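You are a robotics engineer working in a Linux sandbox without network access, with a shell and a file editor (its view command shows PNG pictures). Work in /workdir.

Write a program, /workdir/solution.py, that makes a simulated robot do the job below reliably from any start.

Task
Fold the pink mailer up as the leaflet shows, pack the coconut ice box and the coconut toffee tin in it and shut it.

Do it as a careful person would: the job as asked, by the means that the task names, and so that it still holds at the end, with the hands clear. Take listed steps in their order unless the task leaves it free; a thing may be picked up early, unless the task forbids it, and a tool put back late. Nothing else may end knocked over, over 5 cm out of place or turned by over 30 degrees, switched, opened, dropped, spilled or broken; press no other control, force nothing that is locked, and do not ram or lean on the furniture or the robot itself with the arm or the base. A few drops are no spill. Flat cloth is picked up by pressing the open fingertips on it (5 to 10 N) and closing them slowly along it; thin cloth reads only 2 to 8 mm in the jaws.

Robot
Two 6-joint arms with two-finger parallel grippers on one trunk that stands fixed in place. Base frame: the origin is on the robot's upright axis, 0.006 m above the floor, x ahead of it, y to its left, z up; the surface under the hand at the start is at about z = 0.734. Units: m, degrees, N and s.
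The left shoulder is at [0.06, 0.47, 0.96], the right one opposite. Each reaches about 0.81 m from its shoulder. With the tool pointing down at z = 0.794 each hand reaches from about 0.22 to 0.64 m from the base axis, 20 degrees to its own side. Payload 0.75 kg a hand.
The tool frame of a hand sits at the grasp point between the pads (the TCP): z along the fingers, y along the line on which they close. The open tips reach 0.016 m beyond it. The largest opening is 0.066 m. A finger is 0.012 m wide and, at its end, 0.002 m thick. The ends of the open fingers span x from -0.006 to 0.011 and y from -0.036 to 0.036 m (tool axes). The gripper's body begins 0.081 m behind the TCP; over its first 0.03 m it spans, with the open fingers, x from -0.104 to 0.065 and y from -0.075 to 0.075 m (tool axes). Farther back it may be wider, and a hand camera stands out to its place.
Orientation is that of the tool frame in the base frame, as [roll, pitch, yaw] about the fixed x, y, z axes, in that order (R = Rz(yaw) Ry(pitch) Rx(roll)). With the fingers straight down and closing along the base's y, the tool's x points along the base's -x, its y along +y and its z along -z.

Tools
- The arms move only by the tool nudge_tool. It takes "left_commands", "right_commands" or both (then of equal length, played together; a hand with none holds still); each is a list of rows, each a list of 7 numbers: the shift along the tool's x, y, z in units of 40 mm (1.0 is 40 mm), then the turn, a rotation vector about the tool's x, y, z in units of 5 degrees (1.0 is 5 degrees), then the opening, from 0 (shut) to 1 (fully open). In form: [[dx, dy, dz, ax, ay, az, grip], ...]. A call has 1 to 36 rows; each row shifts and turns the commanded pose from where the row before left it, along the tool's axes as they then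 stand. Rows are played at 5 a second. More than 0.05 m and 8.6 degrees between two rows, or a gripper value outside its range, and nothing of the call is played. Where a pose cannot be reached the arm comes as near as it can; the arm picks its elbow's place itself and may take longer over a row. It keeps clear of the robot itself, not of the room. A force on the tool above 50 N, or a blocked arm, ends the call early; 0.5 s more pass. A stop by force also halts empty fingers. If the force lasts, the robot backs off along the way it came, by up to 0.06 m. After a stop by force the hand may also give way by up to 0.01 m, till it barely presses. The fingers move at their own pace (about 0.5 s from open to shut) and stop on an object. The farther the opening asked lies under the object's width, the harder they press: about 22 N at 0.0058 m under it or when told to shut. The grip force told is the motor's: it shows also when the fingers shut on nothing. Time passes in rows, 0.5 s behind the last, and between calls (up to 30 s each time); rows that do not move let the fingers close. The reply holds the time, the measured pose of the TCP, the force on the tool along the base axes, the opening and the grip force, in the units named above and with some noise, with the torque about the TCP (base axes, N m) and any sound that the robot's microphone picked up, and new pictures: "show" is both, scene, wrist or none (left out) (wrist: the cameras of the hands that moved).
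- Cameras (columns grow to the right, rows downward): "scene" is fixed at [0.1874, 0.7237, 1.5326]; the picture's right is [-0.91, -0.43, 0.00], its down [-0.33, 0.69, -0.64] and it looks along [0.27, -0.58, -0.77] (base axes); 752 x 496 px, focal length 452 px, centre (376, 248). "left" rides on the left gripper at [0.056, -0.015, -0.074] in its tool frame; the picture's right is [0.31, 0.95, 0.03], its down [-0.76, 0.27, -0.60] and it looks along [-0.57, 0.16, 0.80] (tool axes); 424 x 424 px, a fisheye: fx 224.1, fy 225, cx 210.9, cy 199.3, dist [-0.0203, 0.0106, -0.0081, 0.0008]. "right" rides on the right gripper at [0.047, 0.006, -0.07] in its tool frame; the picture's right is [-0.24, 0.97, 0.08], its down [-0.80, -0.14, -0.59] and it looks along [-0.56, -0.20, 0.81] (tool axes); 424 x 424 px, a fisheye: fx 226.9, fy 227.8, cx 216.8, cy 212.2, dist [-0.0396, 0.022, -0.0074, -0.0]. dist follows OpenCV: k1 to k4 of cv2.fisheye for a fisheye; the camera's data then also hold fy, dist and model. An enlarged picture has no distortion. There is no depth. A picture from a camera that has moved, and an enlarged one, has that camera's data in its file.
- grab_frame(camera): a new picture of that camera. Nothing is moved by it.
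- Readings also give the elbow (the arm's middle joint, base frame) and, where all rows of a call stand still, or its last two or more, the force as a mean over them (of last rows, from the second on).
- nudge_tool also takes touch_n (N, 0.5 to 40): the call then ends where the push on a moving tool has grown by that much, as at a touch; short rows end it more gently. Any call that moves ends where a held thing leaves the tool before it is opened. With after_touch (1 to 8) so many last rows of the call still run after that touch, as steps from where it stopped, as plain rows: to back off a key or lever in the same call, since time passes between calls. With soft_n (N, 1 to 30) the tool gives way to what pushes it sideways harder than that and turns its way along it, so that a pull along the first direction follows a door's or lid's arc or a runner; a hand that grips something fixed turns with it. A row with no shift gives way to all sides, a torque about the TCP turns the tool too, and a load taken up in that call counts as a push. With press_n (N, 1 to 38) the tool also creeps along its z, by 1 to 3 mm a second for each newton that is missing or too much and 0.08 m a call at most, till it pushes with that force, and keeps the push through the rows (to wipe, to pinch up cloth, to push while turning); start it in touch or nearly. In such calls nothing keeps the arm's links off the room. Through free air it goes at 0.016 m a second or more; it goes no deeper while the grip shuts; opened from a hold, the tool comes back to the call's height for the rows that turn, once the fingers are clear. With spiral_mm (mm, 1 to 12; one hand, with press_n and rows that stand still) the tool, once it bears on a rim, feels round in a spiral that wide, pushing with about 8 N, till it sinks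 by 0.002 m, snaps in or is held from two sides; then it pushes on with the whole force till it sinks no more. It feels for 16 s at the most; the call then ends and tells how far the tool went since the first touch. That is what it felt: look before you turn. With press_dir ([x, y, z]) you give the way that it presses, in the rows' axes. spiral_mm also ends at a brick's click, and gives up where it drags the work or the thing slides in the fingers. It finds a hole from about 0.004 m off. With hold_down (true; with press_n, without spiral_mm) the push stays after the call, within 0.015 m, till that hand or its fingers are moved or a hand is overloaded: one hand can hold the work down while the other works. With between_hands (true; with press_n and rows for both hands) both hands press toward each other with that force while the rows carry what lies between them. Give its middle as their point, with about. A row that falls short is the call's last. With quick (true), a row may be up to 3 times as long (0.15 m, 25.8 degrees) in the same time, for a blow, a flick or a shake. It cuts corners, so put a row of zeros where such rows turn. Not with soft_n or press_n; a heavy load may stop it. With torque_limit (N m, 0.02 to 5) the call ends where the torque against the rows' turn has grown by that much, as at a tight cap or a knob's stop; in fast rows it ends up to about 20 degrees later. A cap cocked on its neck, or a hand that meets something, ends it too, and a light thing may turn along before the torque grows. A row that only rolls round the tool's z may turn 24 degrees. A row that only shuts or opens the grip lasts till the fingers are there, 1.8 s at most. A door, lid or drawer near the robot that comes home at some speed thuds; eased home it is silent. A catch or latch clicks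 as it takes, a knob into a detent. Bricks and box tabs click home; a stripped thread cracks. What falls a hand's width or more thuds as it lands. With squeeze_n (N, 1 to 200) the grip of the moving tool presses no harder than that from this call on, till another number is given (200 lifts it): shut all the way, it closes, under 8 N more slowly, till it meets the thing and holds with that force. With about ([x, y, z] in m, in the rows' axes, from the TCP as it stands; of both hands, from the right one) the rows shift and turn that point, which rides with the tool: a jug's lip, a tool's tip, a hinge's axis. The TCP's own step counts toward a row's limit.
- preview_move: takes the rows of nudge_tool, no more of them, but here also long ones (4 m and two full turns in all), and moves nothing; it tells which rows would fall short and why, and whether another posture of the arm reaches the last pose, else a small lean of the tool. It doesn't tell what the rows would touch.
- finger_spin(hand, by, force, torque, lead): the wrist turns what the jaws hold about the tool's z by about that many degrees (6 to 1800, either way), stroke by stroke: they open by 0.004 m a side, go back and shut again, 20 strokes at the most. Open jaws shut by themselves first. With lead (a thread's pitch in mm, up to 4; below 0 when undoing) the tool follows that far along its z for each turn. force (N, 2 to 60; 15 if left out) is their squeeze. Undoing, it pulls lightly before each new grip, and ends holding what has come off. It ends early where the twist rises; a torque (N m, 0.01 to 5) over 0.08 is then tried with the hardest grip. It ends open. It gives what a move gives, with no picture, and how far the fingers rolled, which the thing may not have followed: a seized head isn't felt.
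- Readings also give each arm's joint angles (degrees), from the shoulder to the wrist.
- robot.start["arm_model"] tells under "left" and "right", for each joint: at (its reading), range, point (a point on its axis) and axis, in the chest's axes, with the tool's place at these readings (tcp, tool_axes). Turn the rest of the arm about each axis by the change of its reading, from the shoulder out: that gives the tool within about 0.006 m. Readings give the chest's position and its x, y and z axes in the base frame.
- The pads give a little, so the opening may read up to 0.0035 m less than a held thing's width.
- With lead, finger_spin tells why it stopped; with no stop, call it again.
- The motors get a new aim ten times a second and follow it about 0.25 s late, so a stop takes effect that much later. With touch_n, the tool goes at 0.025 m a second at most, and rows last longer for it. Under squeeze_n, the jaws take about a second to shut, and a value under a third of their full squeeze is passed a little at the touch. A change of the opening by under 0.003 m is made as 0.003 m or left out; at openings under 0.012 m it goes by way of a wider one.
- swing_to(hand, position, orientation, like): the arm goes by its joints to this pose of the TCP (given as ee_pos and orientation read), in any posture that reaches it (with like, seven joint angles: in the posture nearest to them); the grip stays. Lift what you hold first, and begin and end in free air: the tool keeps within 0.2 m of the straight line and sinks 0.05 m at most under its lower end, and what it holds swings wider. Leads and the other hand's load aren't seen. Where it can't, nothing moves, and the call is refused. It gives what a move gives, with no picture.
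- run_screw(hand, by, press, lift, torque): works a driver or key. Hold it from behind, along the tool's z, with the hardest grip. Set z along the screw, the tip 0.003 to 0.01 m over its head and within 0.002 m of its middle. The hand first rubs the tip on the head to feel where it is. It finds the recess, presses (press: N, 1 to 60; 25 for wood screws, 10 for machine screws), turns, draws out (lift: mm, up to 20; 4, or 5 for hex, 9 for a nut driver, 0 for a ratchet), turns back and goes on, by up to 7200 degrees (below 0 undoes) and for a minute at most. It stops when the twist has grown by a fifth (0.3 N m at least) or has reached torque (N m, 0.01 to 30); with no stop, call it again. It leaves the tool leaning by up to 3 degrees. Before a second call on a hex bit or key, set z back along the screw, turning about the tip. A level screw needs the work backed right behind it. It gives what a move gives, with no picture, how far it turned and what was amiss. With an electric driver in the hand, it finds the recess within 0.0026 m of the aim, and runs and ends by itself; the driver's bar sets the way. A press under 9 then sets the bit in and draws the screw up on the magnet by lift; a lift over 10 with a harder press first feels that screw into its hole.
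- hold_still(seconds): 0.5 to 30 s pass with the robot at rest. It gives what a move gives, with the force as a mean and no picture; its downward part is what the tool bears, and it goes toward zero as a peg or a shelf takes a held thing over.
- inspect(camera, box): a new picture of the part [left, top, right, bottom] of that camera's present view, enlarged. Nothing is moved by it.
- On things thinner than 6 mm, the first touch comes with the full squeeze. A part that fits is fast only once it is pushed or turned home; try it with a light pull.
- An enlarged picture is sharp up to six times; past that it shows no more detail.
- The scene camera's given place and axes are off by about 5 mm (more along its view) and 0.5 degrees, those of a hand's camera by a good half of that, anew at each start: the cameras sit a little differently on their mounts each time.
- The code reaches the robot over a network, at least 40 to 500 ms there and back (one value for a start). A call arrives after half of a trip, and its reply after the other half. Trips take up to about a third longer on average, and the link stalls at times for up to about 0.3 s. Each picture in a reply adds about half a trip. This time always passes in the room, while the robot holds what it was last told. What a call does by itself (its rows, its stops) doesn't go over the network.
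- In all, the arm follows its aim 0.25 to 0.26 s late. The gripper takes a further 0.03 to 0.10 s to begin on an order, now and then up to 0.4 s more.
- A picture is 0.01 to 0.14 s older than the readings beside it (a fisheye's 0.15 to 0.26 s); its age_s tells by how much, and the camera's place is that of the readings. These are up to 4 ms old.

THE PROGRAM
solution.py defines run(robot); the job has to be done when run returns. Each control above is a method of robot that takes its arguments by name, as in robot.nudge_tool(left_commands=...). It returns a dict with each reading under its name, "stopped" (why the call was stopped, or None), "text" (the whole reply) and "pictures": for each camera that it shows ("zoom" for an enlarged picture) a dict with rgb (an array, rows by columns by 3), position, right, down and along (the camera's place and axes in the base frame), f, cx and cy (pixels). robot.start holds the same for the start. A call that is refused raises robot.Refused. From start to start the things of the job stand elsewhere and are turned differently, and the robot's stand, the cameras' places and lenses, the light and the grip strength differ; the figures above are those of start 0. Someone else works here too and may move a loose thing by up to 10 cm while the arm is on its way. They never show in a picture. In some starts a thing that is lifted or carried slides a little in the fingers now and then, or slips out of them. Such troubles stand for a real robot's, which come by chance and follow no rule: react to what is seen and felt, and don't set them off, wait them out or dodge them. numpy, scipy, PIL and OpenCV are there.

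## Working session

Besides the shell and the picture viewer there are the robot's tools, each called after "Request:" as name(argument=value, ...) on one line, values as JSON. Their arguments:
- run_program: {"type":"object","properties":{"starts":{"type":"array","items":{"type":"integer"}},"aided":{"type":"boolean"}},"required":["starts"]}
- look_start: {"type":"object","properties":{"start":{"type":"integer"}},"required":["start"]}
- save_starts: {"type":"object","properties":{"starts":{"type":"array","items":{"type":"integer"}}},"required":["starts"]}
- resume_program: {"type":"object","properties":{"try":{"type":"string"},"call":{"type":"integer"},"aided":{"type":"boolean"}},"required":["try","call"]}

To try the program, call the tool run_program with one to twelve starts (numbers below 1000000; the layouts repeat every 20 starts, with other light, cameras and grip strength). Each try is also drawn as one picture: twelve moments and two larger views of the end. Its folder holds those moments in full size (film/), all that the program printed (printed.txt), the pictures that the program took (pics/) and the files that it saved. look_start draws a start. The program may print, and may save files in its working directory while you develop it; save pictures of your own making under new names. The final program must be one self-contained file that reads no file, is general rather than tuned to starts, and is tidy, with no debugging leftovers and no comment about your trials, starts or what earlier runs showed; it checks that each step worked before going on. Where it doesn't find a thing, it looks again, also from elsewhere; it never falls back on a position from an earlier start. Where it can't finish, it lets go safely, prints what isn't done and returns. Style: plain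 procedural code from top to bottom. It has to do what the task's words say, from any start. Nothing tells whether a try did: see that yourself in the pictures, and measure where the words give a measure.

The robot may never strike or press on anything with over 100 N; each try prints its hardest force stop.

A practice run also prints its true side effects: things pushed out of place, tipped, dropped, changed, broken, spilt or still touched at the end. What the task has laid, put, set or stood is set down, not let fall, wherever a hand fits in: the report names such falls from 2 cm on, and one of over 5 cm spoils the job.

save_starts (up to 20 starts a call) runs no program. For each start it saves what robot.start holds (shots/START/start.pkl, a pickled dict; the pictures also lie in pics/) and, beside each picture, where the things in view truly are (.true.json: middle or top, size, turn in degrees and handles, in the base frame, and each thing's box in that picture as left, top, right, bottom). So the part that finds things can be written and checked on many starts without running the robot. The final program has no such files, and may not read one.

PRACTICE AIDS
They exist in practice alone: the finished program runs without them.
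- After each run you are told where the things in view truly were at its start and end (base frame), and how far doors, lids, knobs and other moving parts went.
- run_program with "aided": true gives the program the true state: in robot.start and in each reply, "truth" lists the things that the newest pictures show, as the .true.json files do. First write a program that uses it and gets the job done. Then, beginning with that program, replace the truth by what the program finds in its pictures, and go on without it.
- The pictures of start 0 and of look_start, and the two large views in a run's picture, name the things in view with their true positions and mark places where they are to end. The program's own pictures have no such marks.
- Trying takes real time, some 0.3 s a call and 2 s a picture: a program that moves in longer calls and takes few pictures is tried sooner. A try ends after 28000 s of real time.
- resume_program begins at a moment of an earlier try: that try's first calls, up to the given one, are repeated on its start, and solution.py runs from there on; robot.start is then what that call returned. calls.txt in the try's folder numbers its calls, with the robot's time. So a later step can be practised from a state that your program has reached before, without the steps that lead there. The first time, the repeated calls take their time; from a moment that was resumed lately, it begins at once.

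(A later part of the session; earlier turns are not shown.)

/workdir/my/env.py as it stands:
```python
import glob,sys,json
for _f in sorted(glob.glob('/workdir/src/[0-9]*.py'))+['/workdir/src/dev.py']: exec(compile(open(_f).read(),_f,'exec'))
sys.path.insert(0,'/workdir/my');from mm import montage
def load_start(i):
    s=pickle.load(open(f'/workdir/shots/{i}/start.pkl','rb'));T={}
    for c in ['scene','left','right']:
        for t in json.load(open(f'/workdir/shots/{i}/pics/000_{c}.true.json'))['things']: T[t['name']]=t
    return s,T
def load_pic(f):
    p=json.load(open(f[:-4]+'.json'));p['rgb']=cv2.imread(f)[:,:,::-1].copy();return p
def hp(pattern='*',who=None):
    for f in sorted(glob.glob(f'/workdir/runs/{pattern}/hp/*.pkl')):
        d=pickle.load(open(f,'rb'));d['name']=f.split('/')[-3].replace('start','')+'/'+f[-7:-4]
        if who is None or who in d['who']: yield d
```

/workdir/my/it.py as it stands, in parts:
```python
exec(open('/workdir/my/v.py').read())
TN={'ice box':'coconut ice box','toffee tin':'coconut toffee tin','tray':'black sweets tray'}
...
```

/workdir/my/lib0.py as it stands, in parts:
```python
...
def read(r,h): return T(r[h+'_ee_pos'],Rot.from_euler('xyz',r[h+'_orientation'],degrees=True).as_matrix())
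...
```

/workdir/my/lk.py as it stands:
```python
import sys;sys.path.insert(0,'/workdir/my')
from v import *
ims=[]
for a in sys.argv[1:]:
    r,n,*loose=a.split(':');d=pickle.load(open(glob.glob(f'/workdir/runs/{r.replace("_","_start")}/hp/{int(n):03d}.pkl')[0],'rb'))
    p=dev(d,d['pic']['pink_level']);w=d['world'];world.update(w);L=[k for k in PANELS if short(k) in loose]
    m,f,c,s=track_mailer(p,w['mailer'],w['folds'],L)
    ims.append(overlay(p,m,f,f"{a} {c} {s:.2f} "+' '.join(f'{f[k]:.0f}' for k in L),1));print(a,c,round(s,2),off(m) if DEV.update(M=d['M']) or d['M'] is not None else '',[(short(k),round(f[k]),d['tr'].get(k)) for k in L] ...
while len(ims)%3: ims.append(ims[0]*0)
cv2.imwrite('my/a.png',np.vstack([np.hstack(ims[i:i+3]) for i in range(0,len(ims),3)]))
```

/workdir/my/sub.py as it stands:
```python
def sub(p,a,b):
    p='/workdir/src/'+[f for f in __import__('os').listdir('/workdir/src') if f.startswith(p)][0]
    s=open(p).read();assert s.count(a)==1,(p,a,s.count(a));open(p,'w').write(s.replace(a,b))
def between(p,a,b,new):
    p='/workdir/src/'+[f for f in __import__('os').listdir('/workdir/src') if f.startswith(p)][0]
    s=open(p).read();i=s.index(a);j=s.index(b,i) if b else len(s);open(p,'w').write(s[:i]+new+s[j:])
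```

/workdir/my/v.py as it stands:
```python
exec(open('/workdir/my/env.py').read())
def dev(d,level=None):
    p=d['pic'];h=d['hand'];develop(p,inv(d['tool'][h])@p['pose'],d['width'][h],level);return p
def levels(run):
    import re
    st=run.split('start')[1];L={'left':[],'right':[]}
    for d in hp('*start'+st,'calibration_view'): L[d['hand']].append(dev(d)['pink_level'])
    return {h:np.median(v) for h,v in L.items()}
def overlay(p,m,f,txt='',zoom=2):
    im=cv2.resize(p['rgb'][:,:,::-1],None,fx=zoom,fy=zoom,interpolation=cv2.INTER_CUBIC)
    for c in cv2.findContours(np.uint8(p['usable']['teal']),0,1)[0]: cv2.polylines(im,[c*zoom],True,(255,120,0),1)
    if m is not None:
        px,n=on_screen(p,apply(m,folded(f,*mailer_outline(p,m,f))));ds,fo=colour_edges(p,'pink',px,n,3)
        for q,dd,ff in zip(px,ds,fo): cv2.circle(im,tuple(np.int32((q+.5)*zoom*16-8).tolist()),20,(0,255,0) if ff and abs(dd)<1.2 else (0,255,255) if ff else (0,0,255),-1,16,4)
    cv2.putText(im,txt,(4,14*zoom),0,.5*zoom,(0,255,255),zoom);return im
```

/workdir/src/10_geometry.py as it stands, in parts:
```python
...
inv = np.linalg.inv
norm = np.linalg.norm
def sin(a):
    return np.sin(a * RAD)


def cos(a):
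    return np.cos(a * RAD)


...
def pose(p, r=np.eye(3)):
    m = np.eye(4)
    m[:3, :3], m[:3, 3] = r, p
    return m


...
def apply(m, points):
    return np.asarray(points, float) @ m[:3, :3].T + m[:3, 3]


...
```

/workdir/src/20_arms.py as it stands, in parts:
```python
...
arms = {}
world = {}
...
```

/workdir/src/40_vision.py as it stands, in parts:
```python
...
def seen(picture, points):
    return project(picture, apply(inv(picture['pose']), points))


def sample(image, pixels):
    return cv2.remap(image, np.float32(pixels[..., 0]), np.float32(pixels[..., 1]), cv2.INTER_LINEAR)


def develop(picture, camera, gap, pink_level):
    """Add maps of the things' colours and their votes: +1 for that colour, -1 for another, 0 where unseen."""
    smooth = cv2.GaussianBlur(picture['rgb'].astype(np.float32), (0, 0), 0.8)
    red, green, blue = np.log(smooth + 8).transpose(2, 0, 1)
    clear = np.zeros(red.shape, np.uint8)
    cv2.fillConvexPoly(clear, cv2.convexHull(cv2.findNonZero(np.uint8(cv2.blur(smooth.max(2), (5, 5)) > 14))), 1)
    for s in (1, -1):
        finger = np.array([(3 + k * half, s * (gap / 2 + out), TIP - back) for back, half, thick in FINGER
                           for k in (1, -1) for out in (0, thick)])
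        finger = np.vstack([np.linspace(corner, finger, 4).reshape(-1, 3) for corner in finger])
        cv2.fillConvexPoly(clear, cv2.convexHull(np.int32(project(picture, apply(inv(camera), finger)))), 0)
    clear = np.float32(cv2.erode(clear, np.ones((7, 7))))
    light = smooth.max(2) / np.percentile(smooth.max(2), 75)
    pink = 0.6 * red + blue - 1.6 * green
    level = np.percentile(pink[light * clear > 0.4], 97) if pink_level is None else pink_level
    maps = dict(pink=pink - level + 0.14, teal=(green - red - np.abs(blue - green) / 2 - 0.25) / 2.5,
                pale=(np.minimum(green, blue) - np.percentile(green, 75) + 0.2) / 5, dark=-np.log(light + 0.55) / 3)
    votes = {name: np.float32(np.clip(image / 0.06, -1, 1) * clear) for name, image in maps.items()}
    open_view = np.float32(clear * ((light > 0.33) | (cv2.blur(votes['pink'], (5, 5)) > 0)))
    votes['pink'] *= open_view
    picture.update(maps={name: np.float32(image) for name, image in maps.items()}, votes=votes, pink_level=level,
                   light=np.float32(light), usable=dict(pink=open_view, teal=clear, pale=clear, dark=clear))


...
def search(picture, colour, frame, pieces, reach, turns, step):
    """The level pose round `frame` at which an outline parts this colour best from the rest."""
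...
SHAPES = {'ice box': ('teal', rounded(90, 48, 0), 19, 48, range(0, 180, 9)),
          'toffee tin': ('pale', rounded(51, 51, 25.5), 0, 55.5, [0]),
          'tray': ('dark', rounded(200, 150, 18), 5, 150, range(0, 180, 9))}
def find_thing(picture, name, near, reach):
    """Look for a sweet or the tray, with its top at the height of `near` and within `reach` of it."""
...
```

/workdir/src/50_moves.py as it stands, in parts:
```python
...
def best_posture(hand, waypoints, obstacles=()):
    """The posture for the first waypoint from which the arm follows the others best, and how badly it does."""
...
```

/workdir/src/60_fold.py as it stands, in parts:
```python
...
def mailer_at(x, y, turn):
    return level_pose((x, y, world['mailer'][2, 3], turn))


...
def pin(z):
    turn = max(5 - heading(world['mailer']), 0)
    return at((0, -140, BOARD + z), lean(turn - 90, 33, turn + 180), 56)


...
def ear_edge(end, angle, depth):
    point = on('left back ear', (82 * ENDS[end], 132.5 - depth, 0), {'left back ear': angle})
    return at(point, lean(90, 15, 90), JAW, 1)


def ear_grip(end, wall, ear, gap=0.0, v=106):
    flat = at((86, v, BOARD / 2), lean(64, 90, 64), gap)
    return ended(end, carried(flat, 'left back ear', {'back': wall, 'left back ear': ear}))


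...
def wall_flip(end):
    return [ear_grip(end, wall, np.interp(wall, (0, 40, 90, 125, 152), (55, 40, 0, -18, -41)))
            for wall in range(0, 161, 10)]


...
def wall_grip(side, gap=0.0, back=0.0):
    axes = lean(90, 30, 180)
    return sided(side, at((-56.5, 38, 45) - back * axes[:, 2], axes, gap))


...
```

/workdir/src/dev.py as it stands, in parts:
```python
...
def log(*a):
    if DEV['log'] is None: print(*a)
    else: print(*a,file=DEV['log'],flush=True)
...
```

View /workdir/my/a.png

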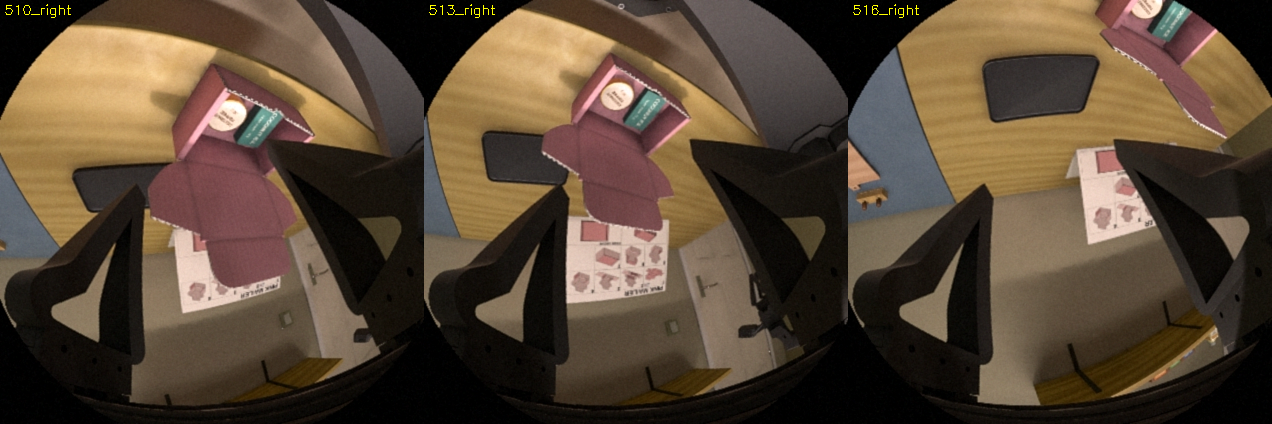

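```bash
cd /workdir && cat > my/t1.py <<'E'
exec(open('/workdir/my/v.py').read())
ims=[]
for a in sys.argv[1:]:
    r,n=a.split(':');d=pickle.load(open(glob.glob(f'/workdir/runs/{r.replace("_","_start")}/hp/{int(n):03d}.pkl')[0],'rb'))
    p=dev(d,d['pic']['pink_level']);w=d['world'];world.update(w)
    name='toffee tin';spot=np.r_[w[name]['top'][:2],w['mailer'][2,3]+22.5]
    colour, top, depth, width, turns = SHAPES[name]
    fr=search(p,colour,pose(spot),top,220,turns,5+width//25)
    print(a,spot,fr[:3,3],find_thing(p,name,spot,220) is not None,find_thing(p,name,spot,60) is not None)
    im=p['rgb'][:,:,::-1].copy();v=np.uint8(127+127*p['votes']['pale'])[:,:,None].repeat(3,2).copy()
    for q in seen(p,apply(fr,top[:,0])): cv2.circle(v,tuple(np.int32(q).tolist()),1,(0,0,255),-1)
    ims.append(np.vstack([im,v]))
cv2.imwrite('my/a.png',np.hstack(ims))
E
python3 my/t1.py 046_22:463 046_22:435 046_22:440
```

```text
046_22:463 [350.5  30.7 767.3] [322.5  86.7 767.3] False False
046_22:435 [613.8 -66.5 767.3] [578.8 -10.5 767.3] True True
046_22:440 [577.9 -10.4 767.3] [577.9 -10.4 767.3] True True
```

View /workdir/my/a.png

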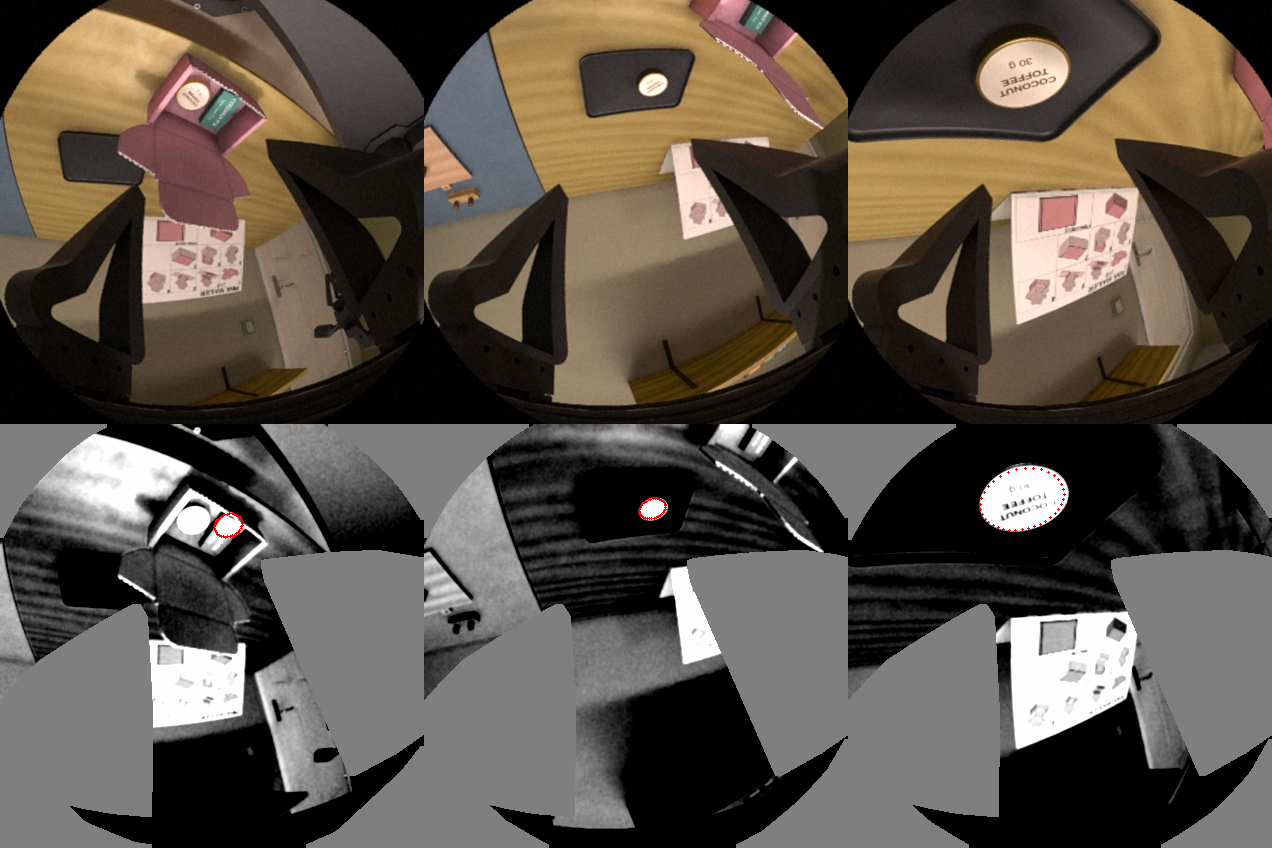

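```bash
cd /workdir && cat > my/t2.py <<'E'
exec(open('/workdir/my/v.py').read())
TN={'ice box':'coconut ice box','toffee tin':'coconut toffee tin','tray':'black sweets tray'}
rows=[]
for d in hp('04[3-9]*','pack'):
    if d['who'][-2] not in('survey','hover_over'): continue
    if TN['toffee tin'] not in d['fresh']: continue
    p=dev(d,d['pic']['pink_level']);w=d['world'];t=d['things'][TN['toffee tin']]
    c=apply(w['M0'],1000*np.array(t['centre']));c[2]=w['mailer'][2,3]+22.5
    sm=np.log(cv2.GaussianBlur(p['rgb'].astype(np.float32),(0,0),.8)+8);m=np.minimum(sm[...,1],sm[...,2])
    a=np.arange(0,360,10);ring=lambda r:seen(p,c+np.c_[r*cos(a),r*sin(a),0*a])[None]
    i,o=sample(m,ring(21))[0],sample(m,ring(33))[0];ok=sample(p['usable']['pale'],ring(26))[0].mean()
    g=np.percentile(sm[...,1],75)
    print(d['name'],d['who'][-2][:5],'in' if abs(apply(inv(w['mailer']),c)[0])<50 and abs(apply(inv(w['mailer']),c)[1])<70 else '  ',f'ok{ok:.1f} lid {np.percentile(i,20)-g:.2f} {np.median(i)-g:.2f} out {np.median(o)-g:.2f} {np.percentile(o,85)-g:.2f}  top {np.percentile(m,99.8)-g:.2f}',np.exp([np.median(sample(sm[...,k].copy(),ring(21))) for k in range(3)]).round())
E
python3 my/t2.py | awk 'NR%2==0 || / in /' | head -90
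```

```text
043_23/373 surve    ok1.0 lid 0.29 0.34 out -1.06 -0.81  top 0.35 [262. 244. 205.]
043_23/382 hover    ok1.0 lid 0.39 0.42 out -0.60 -0.32  top 0.44 [262. 241. 205.]
043_23/420 surve    ok1.0 lid 0.30 0.35 out -1.14 -0.87  top 0.35 [250. 227. 191.]
043_23/429 hover    ok1.0 lid 0.15 0.33 out -0.72 -0.50  top 0.39 [244. 222. 187.]
043_23/464 surve in ok1.0 lid 0.29 0.36 out -0.40 -0.18  top 0.38 [233. 209. 176.]
045_21/403 surve    ok1.0 lid 0.30 0.35 out -0.72 -0.58  top 0.42 [236. 211. 180.]
045_21/409 surve    ok1.0 lid 0.30 0.36 out -0.68 -0.58  top 0.42 [229. 206. 173.]
045_21/444 surve    ok1.0 lid 0.33 0.35 out -0.70 -0.59  top 0.42 [241. 216. 183.]
045_21/457 hover    ok1.0 lid -0.02 0.12 out -0.75 -0.63  top 0.31 [208. 185. 157.]
045_21/482 surve in ok1.0 lid 0.28 0.36 out -0.37 -0.15  top 0.55 [208. 180. 156.]
045_22/362 surve    ok1.0 lid 0.46 0.52 out -0.93 -0.43  top 0.47 [259. 237. 215.]
045_22/368 surve    ok1.0 lid 0.46 0.53 out -0.92 -0.38  top 0.47 [259. 239. 216.]
045_22/387 surve    ok1.0 lid 0.41 0.49 out -0.94 -0.36  top 0.46 [261. 255. 230.]
045_22/393 surve    ok1.0 lid 0.40 0.44 out -1.02 -0.42  top 0.40 [259. 248. 223.]
045_22/399 surve    ok1.0 lid 0.38 0.44 out -0.97 -0.48  top 0.41 [259. 241. 214.]
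045_22/405 surve    ok1.0 lid 0.42 0.51 out -0.92 -0.31  top 0.46 [255. 231. 207.]
045_22/416 surve    ok1.0 lid 0.45 0.51 out -0.94 -0.46  top 0.46 [261. 259. 238.]
045_22/422 surve    ok1.0 lid 0.38 0.43 out -1.03 -0.38  top 0.40 [253. 230. 207.]
045_22/428 surve    ok1.0 lid 0.40 0.46 out -0.99 -0.54  top 0.42 [259. 239. 215.]
045_22/434 surve    ok1.0 lid 0.43 0.51 out -0.90 -0.26  top 0.47 [257. 241. 218.]
045_22/445 surve    ok1.0 lid 0.45 0.51 out -0.96 -0.44  top 0.46 [260. 246. 221.]
045_22/451 surve    ok1.0 lid 0.43 0.50 out -0.96 -0.35  top 0.46 [260. 241. 217.]
045_22/457 surve    ok1.0 lid 0.44 0.49 out -0.97 -0.31  top 0.46 [252. 231. 209.]
045_26/433 surve    ok1.0 lid 0.36 0.40 out -1.04 -0.75  top 0.43 [215. 203. 180.]
045_26/439 surve    ok1.0 lid 0.35 0.39 out -1.03 -0.71  top 0.43 [227. 214. 191.]
045_26/470 surve    ok1.0 lid -0.02 0.50 out -0.74 -0.21  top 0.58 [217. 202. 170.]
045_26/476 surve    ok1.0 lid 0.36 0.44 out -0.94 -0.63  top 0.43 [245. 231. 208.]
045_26/513 surve in ok1.0 lid 0.47 0.53 out -0.20 -0.08  top 0.52 [229. 216. 194.]
045_26/516 surve in ok1.0 lid 0.35 0.45 out -0.22 -0.03  top 0.44 [226. 213. 193.]
045_26/519 surve in ok1.0 lid 0.44 0.52 out -0.21 -0.05  top 0.51 [229. 216. 195.]
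045_34/360 surve    ok1.0 lid 0.12 0.45 out -0.33 -0.26  top 0.48 [246. 236. 220.]
045_34/371 hover    ok0.5 lid -1.26 -0.00 out -0.45 -0.12  top 0.62 [192. 176. 131.]
045_34/398 surve    ok1.0 lid 0.15 0.45 out -0.33 -0.25  top 0.49 [247. 239. 220.]
045_34/411 hover    ok1.0 lid -0.11 0.22 out -0.60 -0.37  top 0.47 [239. 215. 177.]
045_34/436 surve in ok1.0 lid 0.28 0.40 out -0.25 -0.07  top 0.58 [246. 218. 195.]
046_20/439 surve    ok1.0 lid 0.35 0.40 out -1.04 -0.79  top 0.41 [189. 182. 154.]
046_20/445 surve    ok1.0 lid 0.34 0.41 out -1.09 -0.78  top 0.42 [185. 178. 151.]
046_20/477 surve    ok1.0 lid 0.45 0.49 out -1.06 -0.80  top 0.47 [181. 174. 148.]
046_20/488 surve    ok1.0 lid 0.36 0.43 out -0.99 -0.77  top 0.44 [187. 179. 153.]
046_20/520 surve in ok1.0 lid 0.39 0.49 out -0.25 0.20  top 0.44 [187. 179. 154.]
046_22/364 surve    ok1.0 lid 0.47 0.53 out -0.95 -0.45  top 0.48 [259. 238. 216.]
046_22/372 hover    ok0.5 lid -4.96 -1.26 out -2.61 -0.88  top 0.44 [50. 45. 40.]
046_22/403 surve    ok1.0 lid 0.41 0.50 out -0.93 -0.24  top 0.48 [255. 232. 209.]
046_22/411 hover    ok1.0 lid 0.03 0.09 out -1.15 -0.86  top 0.47 [187. 164. 142.]
046_22/435 surve    ok1.0 lid 0.44 0.50 out -0.81 -0.25  top 0.48 [260. 253. 227.]
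046_22/463 surve in ok1.0 lid 0.49 0.57 out -0.06 0.29  top 0.53 [259. 227. 205.]
046_22/466 surve in ok0.6 lid -4.84 0.40 out -0.90 -0.15  top 0.48 [248. 200. 192.]
046_22/469 surve in ok0.9 lid 0.42 0.46 out -0.14 0.10  top 0.44 [259. 221. 204.]
046_22/472 surve in ok1.0 lid 0.42 0.47 out -0.15 0.23  top 0.47 [262. 244. 221.]
046_22/475 surve in ok0.0 lid -1.69 -0.67 out -1.05 -0.21  top 0.47 [102.  73.  66.]
046_22/478 surve in ok1.0 lid 0.56 0.64 out -0.23 0.01  top 0.64 [262. 242. 221.]
046_22/491 surve in ok0.6 lid -4.86 0.47 out -0.77 -0.17  top 0.48 [260. 214. 207.]
046_22/494 surve in ok1.0 lid 0.47 0.57 out -0.09 0.27  top 0.53 [263. 243. 220.]
046_22/497 surve in ok0.6 lid -4.87 0.44 out -0.95 -0.15  top 0.48 [260. 211. 207.]
046_22/500 surve in ok0.9 lid 0.40 0.46 out -0.10 0.09  top 0.44 [261. 228. 210.]
046_22/503 surve in ok1.0 lid 0.42 0.48 out -0.11 0.23  top 0.47 [262. 245. 221.]
046_22/506 surve in ok0.0 lid -1.64 -0.50 out -1.05 -0.19  top 0.47 [115.  82.  74.]
046_22/509 surve in ok1.0 lid 0.55 0.64 out -0.22 -0.01  top 0.64 [262. 239. 216.]
046_22/522 surve in ok0.6 lid -4.90 0.45 out -0.55 -0.11  top 0.48 [261. 218. 213.]
046_22/525 surve in ok1.0 lid 0.46 0.56 out -0.08 0.29  top 0.53 [258. 227. 204.]
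046_22/528 surve in ok0.6 lid -4.88 0.44 out -0.85 -0.12  top 0.48 [259. 210. 208.]
046_22/531 surve in ok0.8 lid 0.40 0.45 out -0.14 0.10  top 0.44 [262. 230. 212.]
046_22/534 surve in ok1.0 lid 0.41 0.48 out -0.11 0.26  top 0.47 [262. 233. 211.]
046_22/537 surve in ok0.0 lid -1.63 -0.35 out -0.54 -0.18  top 0.47 [176. 103.  96.]
046_22/540 surve in ok1.0 lid 0.57 0.63 out -0.24 0.02  top 0.63 [262. 251. 226.]
046_24/368 surve    ok1.0 lid 0.19 0.24 out -0.56 -0.43  top 0.28 [230. 214. 178.]
046_24/374 surve    ok1.0 lid 0.22 0.25 out -0.54 -0.40  top 0.28 [229. 214. 179.]
046_24/406 surve    ok0.5 lid -2.54 0.44 out -0.92 -0.42  top 0.47 [205. 190. 161.]
046_24/417 surve    ok1.0 lid 0.24 0.26 out -0.51 -0.43  top 0.29 [243. 227. 190.]
046_24/449 surve in ok1.0 lid 0.27 0.31 out -0.49 -0.26  top 0.42 [224. 202. 168.]
046_31/372 surve    ok1.0 lid 0.41 0.49 out -0.67 -0.50  top 0.51 [262. 261. 231.]
046_31/380 hover    ok0.8 lid 0.37 0.54 out -0.42 -0.37  top 0.58 [262. 261. 229.]
046_31/413 surve    ok1.0 lid 0.43 0.51 out -0.63 -0.44  top 0.52 [257. 248. 210.]
046_31/423 hover    ok1.0 lid 0.40 0.45 out -0.44 -0.21  top 0.55 [259. 246. 201.]
046_31/448 surve in ok1.0 lid 0.59 0.65 out 0.03 0.27  top 0.63 [261. 258. 228.]
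046_31/451 surve in ok1.0 lid 0.35 0.54 out -0.28 0.13  top 0.53 [256. 248. 225.]
046_31/454 surve in ok1.0 lid 0.55 0.62 out -0.00 0.27  top 0.62 [259. 252. 219.]
046_31/457 surve in ok1.0 lid 0.30 0.45 out -0.22 0.05  top 0.47 [254. 244. 217.]
046_31/460 surve in ok1.0 lid 0.58 0.63 out -0.02 0.27  top 0.62 [261. 257. 221.]
```

```bash
cd /workdir && cp -r src old/src_046 && cat > my/t3.py <<'E'
exec(open('/workdir/my/v.py').read())
TN={'ice box':'coconut ice box','toffee tin':'coconut toffee tin','tray':'black sweets tray'}
rng=np.random.default_rng(0);name=sys.argv[1];bad=0;N=0;E=[]
for d in hp(sys.argv[2] if len(sys.argv)>2 else '04[3-9]*','pack'):
    if d['who'][-2] not in('survey','hover_over'): continue
    if d['name'].startswith('045_22') and int(d['name'][-3:])>390 or d['name'].startswith('046_22') and int(d['name'][-3:])>480: continue
    p=dev(d,d['pic']['pink_level']);w=d['world'];t=d['things'][TN[name]]
    c=apply(w['M0'],1000*np.array(t['centre']));c[2]=w['mailer'][2,3]+22.5
    a=np.arange(0,360,10);ring=lambda r:seen(p,c+np.c_[r*cos(a),r*sin(a),0*a])[None]
    ok=sample(p['usable']['pale'],ring(26))[0].mean()*(TN[name] in d['fresh'])
    r=find_thing(p,name,c+np.r_[rng.uniform(-70,70,2),0],110 if d['who'][-2][0]=='h' else 220)
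    inb='in' if abs(apply(inv(w['mailer']),c)[0])<50 and abs(apply(inv(w['mailer']),c)[1])<70 else '  '
    if ok>.9: N+=1
    if r is not None: E.append(norm((r['top']-c)[:2]))
    if (r is None and ok>.9) or (r is not None and E[-1]>5) or inb=='in' and ok>.9: print(d['name'],d['who'][-2][:5],inb,f'{ok:.1f}',r and ((r['top']-c)[:2],round(r['width']-1000*min(t['size'][:2]),1),round(r['shown'],2)))
print(N,len(E),np.median(E))
E
python3 my/t3.py 'toffee tin' | sed 's/np.float64//g'
python3 - <<'E'
exec(open('/workdir/my/sub.py').read())
sub('40',"""    maps = dict(pink=pink - level + 0.14, teal=(green - red - np.abs(blue - green) / 2 - 0.25) / 2.5,
                pale=(np.minimum(green, blue) - np.percentile(green, 75) + 0.2) / 5, dark=-np.log(light + 0.55) / 3)
""","""    pale = np.minimum(green, blue)
    maps = dict(pink=pink - level + 0.14, teal=(green - red - np.abs(blue - green) / 2 - 0.25) / 2.5,
                pale=(pale - np.percentile(pale, 99.8) + 0.4) / 5, dark=-np.log(light + 0.55) / 3)
""")
E
echo; python3 my/t3.py 'toffee tin' | sed 's/np.float64//g'; python3 my/t3.py 'ice box' | sed 's/np.float64//g'
```

```text
043_23/464 surve in 1.0 (array([0.9, 0.7]), (-0.9), (0.94))
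045_21/482 surve in 1.0 (array([-0.2, -0.7]), (-0.6), (1.0))
045_26/513 surve in 1.0 (array([2.2, 0.1]), (-0.5), (0.97))
045_26/516 surve in 1.0 (array([ 1.7, -1.3]), (-0.8), (0.78))
045_26/519 surve in 1.0 (array([ 2.5, -0. ]), (-0.8), (1.0))
045_34/436 surve in 1.0 (array([-0.9,  0.3]), (-0.3), (1.0))
046_20/520 surve in 1.0 (array([-0.5,  0.5]), (-0.1), (0.94))
046_22/463 surve in 1.0 None
046_22/472 surve in 1.0 None
046_22/478 surve in 1.0 (array([0.6, 2.3]), (1.1), (1.0))
046_24/449 surve in 1.0 (array([0.3, 0.2]), (-0.2), (1.0))
046_31/448 surve in 1.0 None
046_31/451 surve in 1.0 None
046_31/454 surve in 1.0 None
046_31/457 surve in 1.0 None
046_31/460 surve in 1.0 None
79 73 2.307781349228453

043_23/464 surve in 1.0 (array([0.9, 0.7]), (-0.9), (0.94))
045_21/482 surve in 1.0 (array([-0.2, -0.7]), (-0.6), (1.0))
045_26/513 surve in 1.0 (array([2.2, 0.1]), (-0.5), (0.97))
045_26/516 surve in 1.0 (array([ 1.7, -1.3]), (-0.8), (0.78))
045_26/519 surve in 1.0 (array([ 2.5, -0. ]), (-0.8), (1.0))
045_34/436 surve in 1.0 (array([-0.9,  0.3]), (-0.3), (1.0))
046_20/520 surve in 1.0 (array([-0.5,  0.5]), (-0.1), (0.94))
046_22/463 surve in 1.0 (array([0.7, 2.4]), (0.2), (0.94))
046_22/472 surve in 1.0 (array([1.3, 2.2]), (0.3), (0.78))
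046_22/478 surve in 1.0 (array([0.6, 2.3]), (1.1), (1.0))
046_24/449 surve in 1.0 (array([0.3, 0.2]), (-0.2), (1.0))
046_31/448 surve in 1.0 (array([-0.2,  0.1]), (-0.2), (1.0))
046_31/451 surve in 1.0 (array([0.3, 0.6]), (-1.4), (0.83))
046_31/454 surve in 1.0 (array([-0.6,  0.1]), (-0.4), (1.0))
046_31/457 surve in 1.0 (array([ 0.1, -0.1]), (-0.8), (0.83))
046_31/460 surve in 1.0 (array([-0.3,  0.3]), (-0.2), (1.0))
79 80 2.243668697359677
043_23/373 surve    1.0 (array([5.1, 1.3]), (1.2), (1.0))
043_23/417 surve in 1.0 (array([2.6, 3.3]), (-2.7), (1.0))
043_23/420 surve in 1.0 (array([-0.5,  2.5]), (-0.8), (0.95))
043_23/423 surve in 1.0 (array([0. , 2.4]), (-1.2), (0.97))
043_23/464 surve in 1.0 (array([2.7, 3.7]), (-3.8), (0.95))
045_21/441 surve in 1.0 (array([4.2, 2. ]), (-5.3), (0.95))
045_21/444 surve in 1.0 (array([0.5, 4.5]), (-4.4), (0.83))
045_21/447 surve in 1.0 (array([-0.5,  3.5]), (-4.3), (0.91))
045_21/482 surve in 1.0 (array([3.7, 1.8]), (-5.9), (0.98))
045_22/362 surve    1.0 (array([3.9, 3.8]), (0.4), (0.97))
045_22/365 surve    1.0 (array([3.8, 3.9]), (0.5), (0.97))
045_22/368 surve    1.0 (array([3.6, 4.3]), (0.5), (0.97))
045_22/376 hover    1.0 None
045_22/387 surve    1.0 None
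045_22/390 surve    1.0 None
045_26/470 surve in 1.0 (array([4. , 2.6]), (-3.1), (1.0))
045_26/473 surve in 1.0 (array([1.5, 1.2]), (-1.4), (0.97))
045_26/476 surve in 1.0 (array([2.3, 1.1]), (-2.2), (0.95))
045_26/484 hover in 1.0 None
045_26/513 surve in 1.0 (array([3.9, 2.8]), (-3.1), (1.0))
045_26/516 surve in 1.0 (array([1.3, 2. ]), (-2.6), (0.91))
045_26/519 surve in 1.0 (array([4.1, 2.9]), (-2.9), (1.0))
045_34/395 surve in 1.0 (array([0. , 1.4]), (-4.3), (1.0))
045_34/398 surve in 0.8 (array([-1.3,  6.3]), (-0.0), (0.57))
045_34/436 surve in 1.0 (array([0.2, 1.5]), (-4.8), (1.0))
046_20/477 surve in 1.0 (array([0.9, 2. ]), (-3.5), (1.0))
046_20/485 surve in 1.0 (array([0.4, 2.2]), (-1.4), (0.84))
046_20/488 surve in 1.0 (array([0.5, 1.9]), (-1.6), (0.97))
046_20/520 surve in 1.0 (array([0.8, 2. ]), (-3.9), (1.0))
046_22/361 surve    1.0 (array([3.8, 3.9]), (0.5), (0.97))
046_22/364 surve    1.0 (array([3.7, 3.7]), (0.6), (0.97))
046_22/367 surve    1.0 (array([3.9, 3.9]), (0.7), (0.97))
046_22/395 surve in 1.0 (array([3.6, 4.9]), (-2.5), (0.88))
046_22/403 surve in 1.0 None
046_22/432 surve in 1.0 None
046_22/463 surve in 1.0 (array([2.2, 5.5]), (-3.5), (0.98))
046_22/466 surve in 1.0 None
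046_22/472 surve in 1.0 (array([0.8, 5.6]), (-3.6), (0.93))
046_22/478 surve in 1.0 (array([1.8, 4.9]), (-2.9), (0.97))
046_24/368 surve    1.0 (array([5.1, 2.1]), (-1.4), (1.0))
046_24/371 surve    1.0 (array([5., 2.]), (-1.2), (1.0))
046_24/374 surve    1.0 (array([5.1, 1.9]), (-1.3), (1.0))
046_24/406 surve in 1.0 (array([2.5, 3.4]), (-3.9), (1.0))
046_24/449 surve in 1.0 (array([2.2, 3.4]), (-3.6), (1.0))
046_31/405 surve in 1.0 (array([2.9, 3.7]), (-3.3), (1.0))
046_31/413 surve in 1.0 (array([0.8, 2.9]), (-0.6), (0.95))
046_31/416 surve in 1.0 (array([0.7, 3. ]), (-0.9), (0.97))
046_31/448 surve in 1.0 (array([2.5, 3.3]), (-3.9), (1.0))
046_31/451 surve in 1.0 (array([0.5, 3.5]), (-1.7), (0.91))
046_31/454 surve in 1.0 (array([2.1, 3.2]), (-3.8), (1.0))
046_31/460 surve in 1.0 (array([2.4, 3.5]), (-3.6), (1.0))
75 71 4.108500402850008
```

```bash
cd /workdir && for d in runs/04[356]_*; do echo $d; awk '/^STEP 3 /{f=1} /^STEP 4 /{f=0} f&&/^LOOK/' $d/log.txt | head -3 | cut -c1-90; done; cat > my/t4.py <<'E'
exec(open('/workdir/my/env.py').read())
a,w,sc,_,_=pickle.load(open(glob.glob('runs/046_start20/st/126.pkl')[0],'rb'));arms.update(a);world.update(w)
for x,y in((395,100),(410,100),(425,100),(440,100),(395,200),(425,200)):
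  o=f'{x} {y}: '
  for t in(-40,-35,-30,-25,-17,-10,-5,0):
    world['mailer']=mailer_at(x,y,t)
    f=best_posture('left',[ear_grip('front',0,45,44,150),*wall_flip('front')[::3]])[1]
    l=best_posture('left',[ear_edge('front',0,-7),ear_edge('front',90,6)])[1]
    p=best_posture('right',[pin(90),pin(0)])[1]
    g=best_posture('left',[wall_grip('left',50,90),wall_grip('left')])[1]
    o+=f' | {t}: {f:.0f} {l:.0f} {p:.0f} {g:.0f}'
  print(o)
E
python3 my/t4.py
```

```text
runs/043_start23
LOOK 118 [301.3 141.2  -3.5] moved [-0.5 -0.2  0.1] off [ 1.3 -0.2 -0.2] 217 0.96 back=86 
LOOK 128 [418.7 152.4 -13.8] moved [ 3.7 -3.6  3.2] off [0.6 0.7 0.6] 221 0.97 back=86 LBE
runs/043_start26
LOOK 130 [350.7 173.5  -2.9] moved [-0.3 -0.2 -0.1] off [1.3 0.1 0.2] 220 0.99 LBE=-1 back
LOOK 140 [403.2 176.8 -14.2] moved [-1.8 -3.2  2.8] off [ 0.7  0.4 -0.1] 226 0.99 LBE=-4 b
runs/045_start21
LOOK 119 [299.  109.8  -4.1] moved [-0.6 -0.4  0.3] off [1.2 0.1 0. ] 222 0.97 back=88 LBE
LOOK 129 [425.4  98.4 -16.3] moved [ 0.4 -1.6  0.7] off [ 0.6 -0.8 -0.1] 227 0.99 back=87 
runs/045_start22
LOOK 127 [329.1 206.1  -3.5] moved [-0.1 -0.4 -0. ] off [-1.6  2.3 -0.2] 229 1.0 LBE=-1 ba
LOOK 135 [419.9 106.5 -22.4] moved [-5.1  6.5 -5.4] off [-1.4  1.2 -0.1] 223 0.98 LBE=5 ba
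runs/045_start26
LOOK 130 [350.9 173.8  -2.9] moved [-0.1 -0.   0.1] off [1.3 0.4 0.2] 219 0.98 LBE=-0 back
LOOK 140 [403.6 176.6 -14.3] moved [-1.4 -3.4  2.7] off [ 1.   0.2 -0.2] 223 0.97 LBE=-5 b
runs/045_start34
LOOK 126 [299.6 112.4  -3.2] moved [ 0.1 -0.   0.2] off [-0.9 -0.3  0.3] 216 0.92 LBE=-1 b
LOOK 136 [423.8 102.3 -17.9] moved [-1.2  2.3 -0.9] off [-0.6  0.8  0.7] 204 0.88 LBE=1 ba
runs/046_start20
LOOK 116 [334.7 111.2  -4.8] moved [-0.7 -0.2  0. ] off [-1.1  0.6 -0.7] 218 0.98 back=86 
LOOK 126 [413.9 117.  -28.6] moved [-11.1  17.  -11.6] off [-0.8 -0.4 -0.5] 220 0.99 back=
LOOK 134 [417.9 118.6 -28.5] moved [ -7.1  18.6 -11.5] off [-0.9  0.2 -0.3] 222 0.99 back=
runs/046_start22
LOOK 127 [328.3 204.2  -3.2] moved [ 0.5 -1.6 -0.3] off [-1.5  1.2  0.1] 226 0.98 back=86 
LOOK 135 [418.5 109.3 -23.9] moved [-6.5  9.3 -6.9] off [-0.9  0.7 -0.6] 222 0.98 back=86 
runs/046_start24
LOOK 118 [299.8 111.3  -2.8] moved [-0.1 -0.3  0. ] off [ 1.5 -0.5  0. ] 237 0.96 LBE=-0 b
LOOK 128 [424.7 132.1 -16.4] moved [-0.3  0.1  0.6] off [1.1 1.2 0.4] 249 0.98 LBE=-0 back
runs/046_start31
LOOK 127 [338.9 110.6  -4.7] moved [-1.6 -0.2  0.3] off [ 1.2  0.3 -0.5] 231 0.97 back=84 
LOOK 137 [424.1 110.7 -18.8] moved [-0.9  2.7 -1.8] off [ 0.5 -0.2  0.4] 222 0.97 back=84 
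395 100:  | -40: 0 0 0 0 | -35: 0 0 0 0 | -30: 0 0 0 0 | -25: 0 0 0 0 | -17: 5 0 0 0 | -10: 28 0 0 0 | -5: 42 0 0 0 | 0: 47 0 0 0
410 100:  | -40: 0 0 0 0 | -35: 0 0 0 0 | -30: 0 0 0 0 | -25: 0 0 0 0 | -17: 0 0 0 0 | -10: 13 0 0 0 | -5: 27 0 0 0 | 0: 40 0 0 0
425 100:  | -40: 0 0 0 0 | -35: 0 0 0 0 | -30: 0 0 0 0 | -25: 0 0 0 0 | -17: 0 0 0 0 | -10: 0 0 0 0 | -5: 12 0 0 0 | 0: 25 0 0 0
440 100:  | -40: 0 0 0 0 | -35: 0 0 0 0 | -30: 0 0 0 0 | -25: 0 0 0 0 | -17: 0 0 0 0 | -10: 0 0 0 0 | -5: 0 0 0 0 | 0: 10 0 0 0
395 200:  | -40: 0 0 0 0 | -35: 0 0 0 0 | -30: 0 0 0 0 | -25: 0 0 0 0 | -17: 5 0 0 0 | -10: 28 0 0 0 | -5: 42 0 0 0 | 0: 47 0 0 0
425 200:  | -40: 0 0 0 0 | -35: 0 0 0 0 | -30: 0 0 0 0 | -25: 0 0 0 0 | -17: 0 0 0 0 | -10: 0 0 0 0 | -5: 12 0 0 0 | 0: 25 0 0 0
```

```bash
cd /workdir && K=1 ./T 24 470 700 046 | grep -vE "withdraw|front_wall" | head -120
```

```text
471 go_and_open r [-60 -135 180] e[-1 1 0] F[-3 -3 0] w65.8
  T473 @385,85,5
LOOK 473 [388.5 82.8 4.3] moved [2.9 1.6 0.5] off [1.6 2.4 0.2] 158 0.93 tuck=60 back=89
STEP 18 at 473 fold the right wing in
LOOK 476 [388.3 82.8 4.3] moved [-0.2 0. -0.] off [1.4 2.4 0.2] 159 0.9 back=89 RW=-2
480 fold_wing r [100 -113 118] e[2 0 1] F[-5 -3 3] w6.0
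481 fold_wing r [48 -93 118] e[3 -2 0] F[-5 -5 4] w60.0
482 fold_wing r [51 -31 118] e[5 -4 0] F[-4 -7 2] w15.6
  T484 @390,89,8 tuck=58 RW=160
485 fold_wing r [54 -149 138] e[-1 1 1] F[5 1 -4] w64.6
489 go_and_open r [-70 -60 195] e[0 -1 0] F[-1 -5 0] w64.6
LOOK 491 [393.1 86.2 7.1] moved [4.9 3.3 2.7] off [1.2 2.8 0.9] 101 0.78 back=89 RW=100
STEP 19 at 491 fold the left wing in
  T495  RW=88
LOOK 495 [393.1 85.6 6.6] moved [-0. -0.6 -0.5] off [1.2 2.2 0.4] 172 0.93 back=90
  T501  RW=94
LOOK 501 [393.1 83.3 6.5] moved [0.1 -2.3 -0.1] off [1.2 -0. 0.3] 129 0.9 back=89 LW=0
505 fold_wing l [100 113 118] e[0 0 1] F[-5 2 3] w5.3
506 fold_wing l [48 93 118] e[2 2 0] F[3 1 -4] w59.5
507 fold_wing l [51 31 118] e[1 3 0] F[-4 6 4] w15.6
  T509 @393,86,5 LW=162
510 fold_wing l [54 149 138] e[1 -1 2] F[3 -2 -4] w65.1
514 go_and_open l [-70 60 195] e[0 -1 0] F[1 1 2] w65.1
  T516  RW=97
LOOK 516 [396.2 80.9 4.5] moved [3.1 -2.4 -2.] off [1.3 -0.4 0.3] 118 0.87 back=88 LW=76
TROUBLE 516 RuntimeError('the left wing sprang back') ['turn_in_wing', 'check']
STEP 19 at 527 fold the left wing in
529 go_and_open r [-60 -135 180] e[1 2 0] F[-3 -4 0] w66.0
  T531  LW=77 RW=94
LOOK 531 [395.5 84. 4.8] moved [-0.7 3.2 0.3] off [0.7 2.7 0.6] 146 0.9 back=89
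LOOK 537 [395.6 81.5 4.6] moved [0.1 -2.5 -0.1] off [1.7 0.2 0.5] 125 0.91 back=90 LW=98
541 fold_wing l [100 113 118] e[-2 1 0] F[-4 1 2] w5.3
542 fold_wing l [48 93 118] e[0 0 0] F[5 -1 -4] w60.2
543 fold_wing l [51 31 118] e[0 1 -1] F[-4 4 3] w15.6
  T545  LW=163
546 fold_wing l [54 149 138] e[0 0 0] F[4 -1 -4] w65.3
550 go_and_open l [-70 60 195] e[-1 -2 0] F[0 1 1] w65.3
LOOK 552 [396.3 80.1 3.6] moved [0.7 -1.4 -1.] off [1.4 -1.2 0.5] 119 0.88 back=88 LW=77
TROUBLE 552 RuntimeError('the left wing sprang back') ['turn_in_wing', 'check']
STEP 19 at 563 fold the left wing in
565 go_and_open r [-60 -135 180] e[0 2 0] F[-1 -2 1] w66.0
  T567  LW=78
LOOK 567 [396. 83.2 3.8] moved [-0.3 3.1 0.2] off [1.2 2. 0.7] 148 0.91 back=89
LOOK 573 [396.7 80.7 3.7] moved [0.7 -2.6 -0.1] off [1.8 -0.6 0.6] 125 0.89 back=89 LW=98
577 fold_wing l [100 113 118] e[-1 -1 1] F[-3 1 3] w4.9
578 fold_wing l [48 93 118] e[1 0 1] F[4 -1 -4] w59.8
579 fold_wing l [51 31 118] e[0 1 0] F[-3 4 4] w15.1
  T581  LW=164
582 fold_wing l [54 149 138] e[1 1 0] F[5 0 -4] w65.3
586 go_and_open l [-70 60 195] e[0 0 0] F[0 0 2] w65.3
LOOK 588 [397.4 79.8 2.9] moved [0.7 -0.9 -0.8] off [1.6 -0.5 -0.2] 120 0.89 back=88 LW=77
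STEP 20 at 588 shut the lid
  T592  LW=79
LOOK 592 [397. 82.6 3.1] moved [-0.4 2.8 0.2] off [1.2 2.3 -0.] 144 0.91 tuck=60 back=90 lid=-3
594 pin_box r [0 -81 77] e[0 0 -1] F[-4 -4 2] w0.0
595 pin_box r [0 -81 66] e[1 0 0] F[2 0 2] w0.0
596 pin_box r [-5 -87 50] e[6 5 16] F[2 3 13] w0.0
LOOK 599 [397.6 80. 3.2] moved [0.5 -2.6 0.] off [1.7 -0.3 0.] 134 0.96 tuck=56 back=91 lid=-5
601 shut_lid l [56 0 230] e[-1 1 1] F[-7 8 -4] w65.3
603 shut_lid l [38 0 163] e[-1 -2 1] F[6 -9 0] w44.2
  T604  tuck=105
605 shut_lid l [-28 0 102] e[-5 -4 4] F[-5 0 7] w30.6
  T606  lid=58 LW=88
607 shut_lid l [-34 0 83] e[-5 -4 2] F[-4 -2 5] w30.4
  T608 @394,85,3 lid=72 tuck=102
609 shut_lid l [-57 0 54] e[0 1 2] F[-4 7 3] w66.0
  T610  lid=90 tuck=90
611 shut_lid l [-60 7 44] e[2 -4 7] F[0 -4 6] w66.0
615 shut_lid l [-57 0 68] e[1 2 -1] F[0 0 -4] w66.0
617 shut_lid l [-57 150 144] e[0 -1 -2] F[2 -4 0] w66.0
  T618  back=91
619 unpin_box r [0 -171 120] e[0 1 2] F[5 2 -2] w0.0
LOOK 622 [397.9 79.7 2.9] moved [0.3 -0.3 -0.2] off [2. -0.6 0.8] 118 0.94 tuck=90 back=90 lid=82
TROUBLE 622 RuntimeError('the lid is ajar') ['shut_mailer', 'check']
STEP 20 at 633 shut the lid
635 go_and_open r [-60 -135 180] e[1 1 0] F[-2 -4 -1] w66.0
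LOOK 637 [397.4 82. 3.1] moved [-0.4 2.3 0.1] off [1.6 1.7 0.9] 115 0.98 tuck=90 back=90 lid=90
639 pin_box r [0 -81 77] e[-1 -1 0] F[-3 -3 2] w0.0
640 pin_box r [0 -81 66] e[0 0 0] F[1 0 3] w0.0
641 pin_box r [-6 -86 50] e[6 6 16] F[4 2 12] w0.0
LOOK 644 [398.1 79.7 2.8] moved [0.7 -2.3 -0.2] off [2.2 -0.6 0.7] 128 0.96 tuck=90 back=90 lid=86
646 shut_lid l [-50 0 167] e[0 0 -1] F[-3 6 -1] w66.0
648 shut_lid l [-24 0 108] e[0 -2 4] F[3 -4 -1] w46.9
650 shut_lid l [-28 0 102] e[-1 -1 1] F[0 -1 3] w29.9
652 shut_lid l [-34 0 83] e[0 -1 1] F[1 -1 2] w29.9
654 shut_lid l [-57 0 54] e[1 0 1] F[-2 4 2] w65.6
656 shut_lid l [-59 6 43] e[4 -4 8] F[0 -2 8] w66.0
660 shut_lid l [-57 0 68] e[0 0 -1] F[0 1 -4] w65.6
662 shut_lid l [-57 150 144] e[-1 1 -2] F[2 -4 0] w65.6
664 unpin_box r [0 -171 120] e[-1 1 2] F[5 4 -2] w0.0
LOOK 667 [397.8 79.6 2.9] moved [-0.3 -0.1 0.] off [2. -0.7 0.7] 117 0.96 tuck=90 back=90 lid=88
669 go_and_open r [-50 -135 165] e[0 1 1] F[3 5 -1] w65.6
LOOK 671 [397.5 81.8 3.] moved [-0.4 2.2 0.1] off [1.6 1.6 0.8] 131 0.98 tuck=90 back=90 lid=88
```

```bash
cd /workdir && grep -E "^ +T (61[0-9]|62[0-9]|63[0-9]|66|67)" runs/046_start24/log.txt | sed 's/.*) //' | cut -c1-150; for d in runs/04[56]_*; do grep -E "^LOOK.*lid=" $d/log.txt | tail -2 | sed 's/.*\] //' | tr '\n' '|'; echo; done; sed -i 's/for k in L),1))/for k in L),Z))/; s/^ims=\[\]/ims=[];Z=int(os.environ.get("Z",1))/' my/lk.py; python3 my/lk.py 046_24:622:lid:tuck 046_24:644:lid:tuck 046_24:667:lid:tuck
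```

```text
front=90 lid=90 tuck=90 LFE=90 LT=87 LI=92 LW=89 RBE=90 RO=90 RT=90 RI=89 RW=94
front=90 lid=92 tuck=88 LFE=90 LT=87 LI=92 LW=89 RBE=90 RO=90 RT=90 RI=89 RW=94
front=90 back=91 lid=92 tuck=88 LFE=90 LO=90 LT=87 RBE=90 RO=90 RT=90 RI=89 RW=94
LFE=90 LBE=90 LO=90 LT=87 LI=92 LW=89 RBE=90 RO=90 RT=90 RI=89 RW=94
front=90 back=91 lid=92 tuck=88 LFE=90 LT=87 LI=92 LW=89 RBE=90 RO=90 RT=90 RI=89 RW=94
front=90 lid=92 LFE=90 LBE=90 LO=90 LT=87 LI=92 LW=89 RBE=90 RO=90 RT=90 RI=89 RW=94
front=90 lid=92 tuck=88 LFE=90 LBE=90 LO=90 LT=87 LI=92 LW=89 RBE=90 RO=90 RT=90 RI=89 RW=94
112 0.95 back=90 LW=90 tuck=90 lid=91|109 0.98 back=91 tuck=90 RW=90 lid=90|

106 0.99 tuck=90 lid=91 LW=90 back=90|107 0.94 tuck=90 lid=89 RW=90 back=90|
114 0.97 tuck=90 LW=90 lid=91 back=91|107 0.98 tuck=90 RW=90 lid=90 back=90|
102 0.81 back=90 lid=91 tuck=90|125 0.91 back=90 lid=86 tuck=90|

117 0.96 tuck=90 back=90 lid=88|131 0.98 tuck=90 back=90 lid=88|
102 0.85 lid=91 back=90 tuck=90|132 0.96 lid=86 back=90 tuck=90|
046_24:622:lid:tuck 118 0.94 [ 2.  -0.6  0.8] [('lid', 82, 91.5), ('tuck', 90, 88.1)]
046_24:644:lid:tuck 128 0.96 [ 2.2 -0.6  0.7] [('lid', 86, 91.5), ('tuck', 90, 88.1)]
046_24:667:lid:tuck 117 0.96 [ 2.  -0.7  0.7] [('lid', 88, 91.5), ('tuck', 90, 88.1)]
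```

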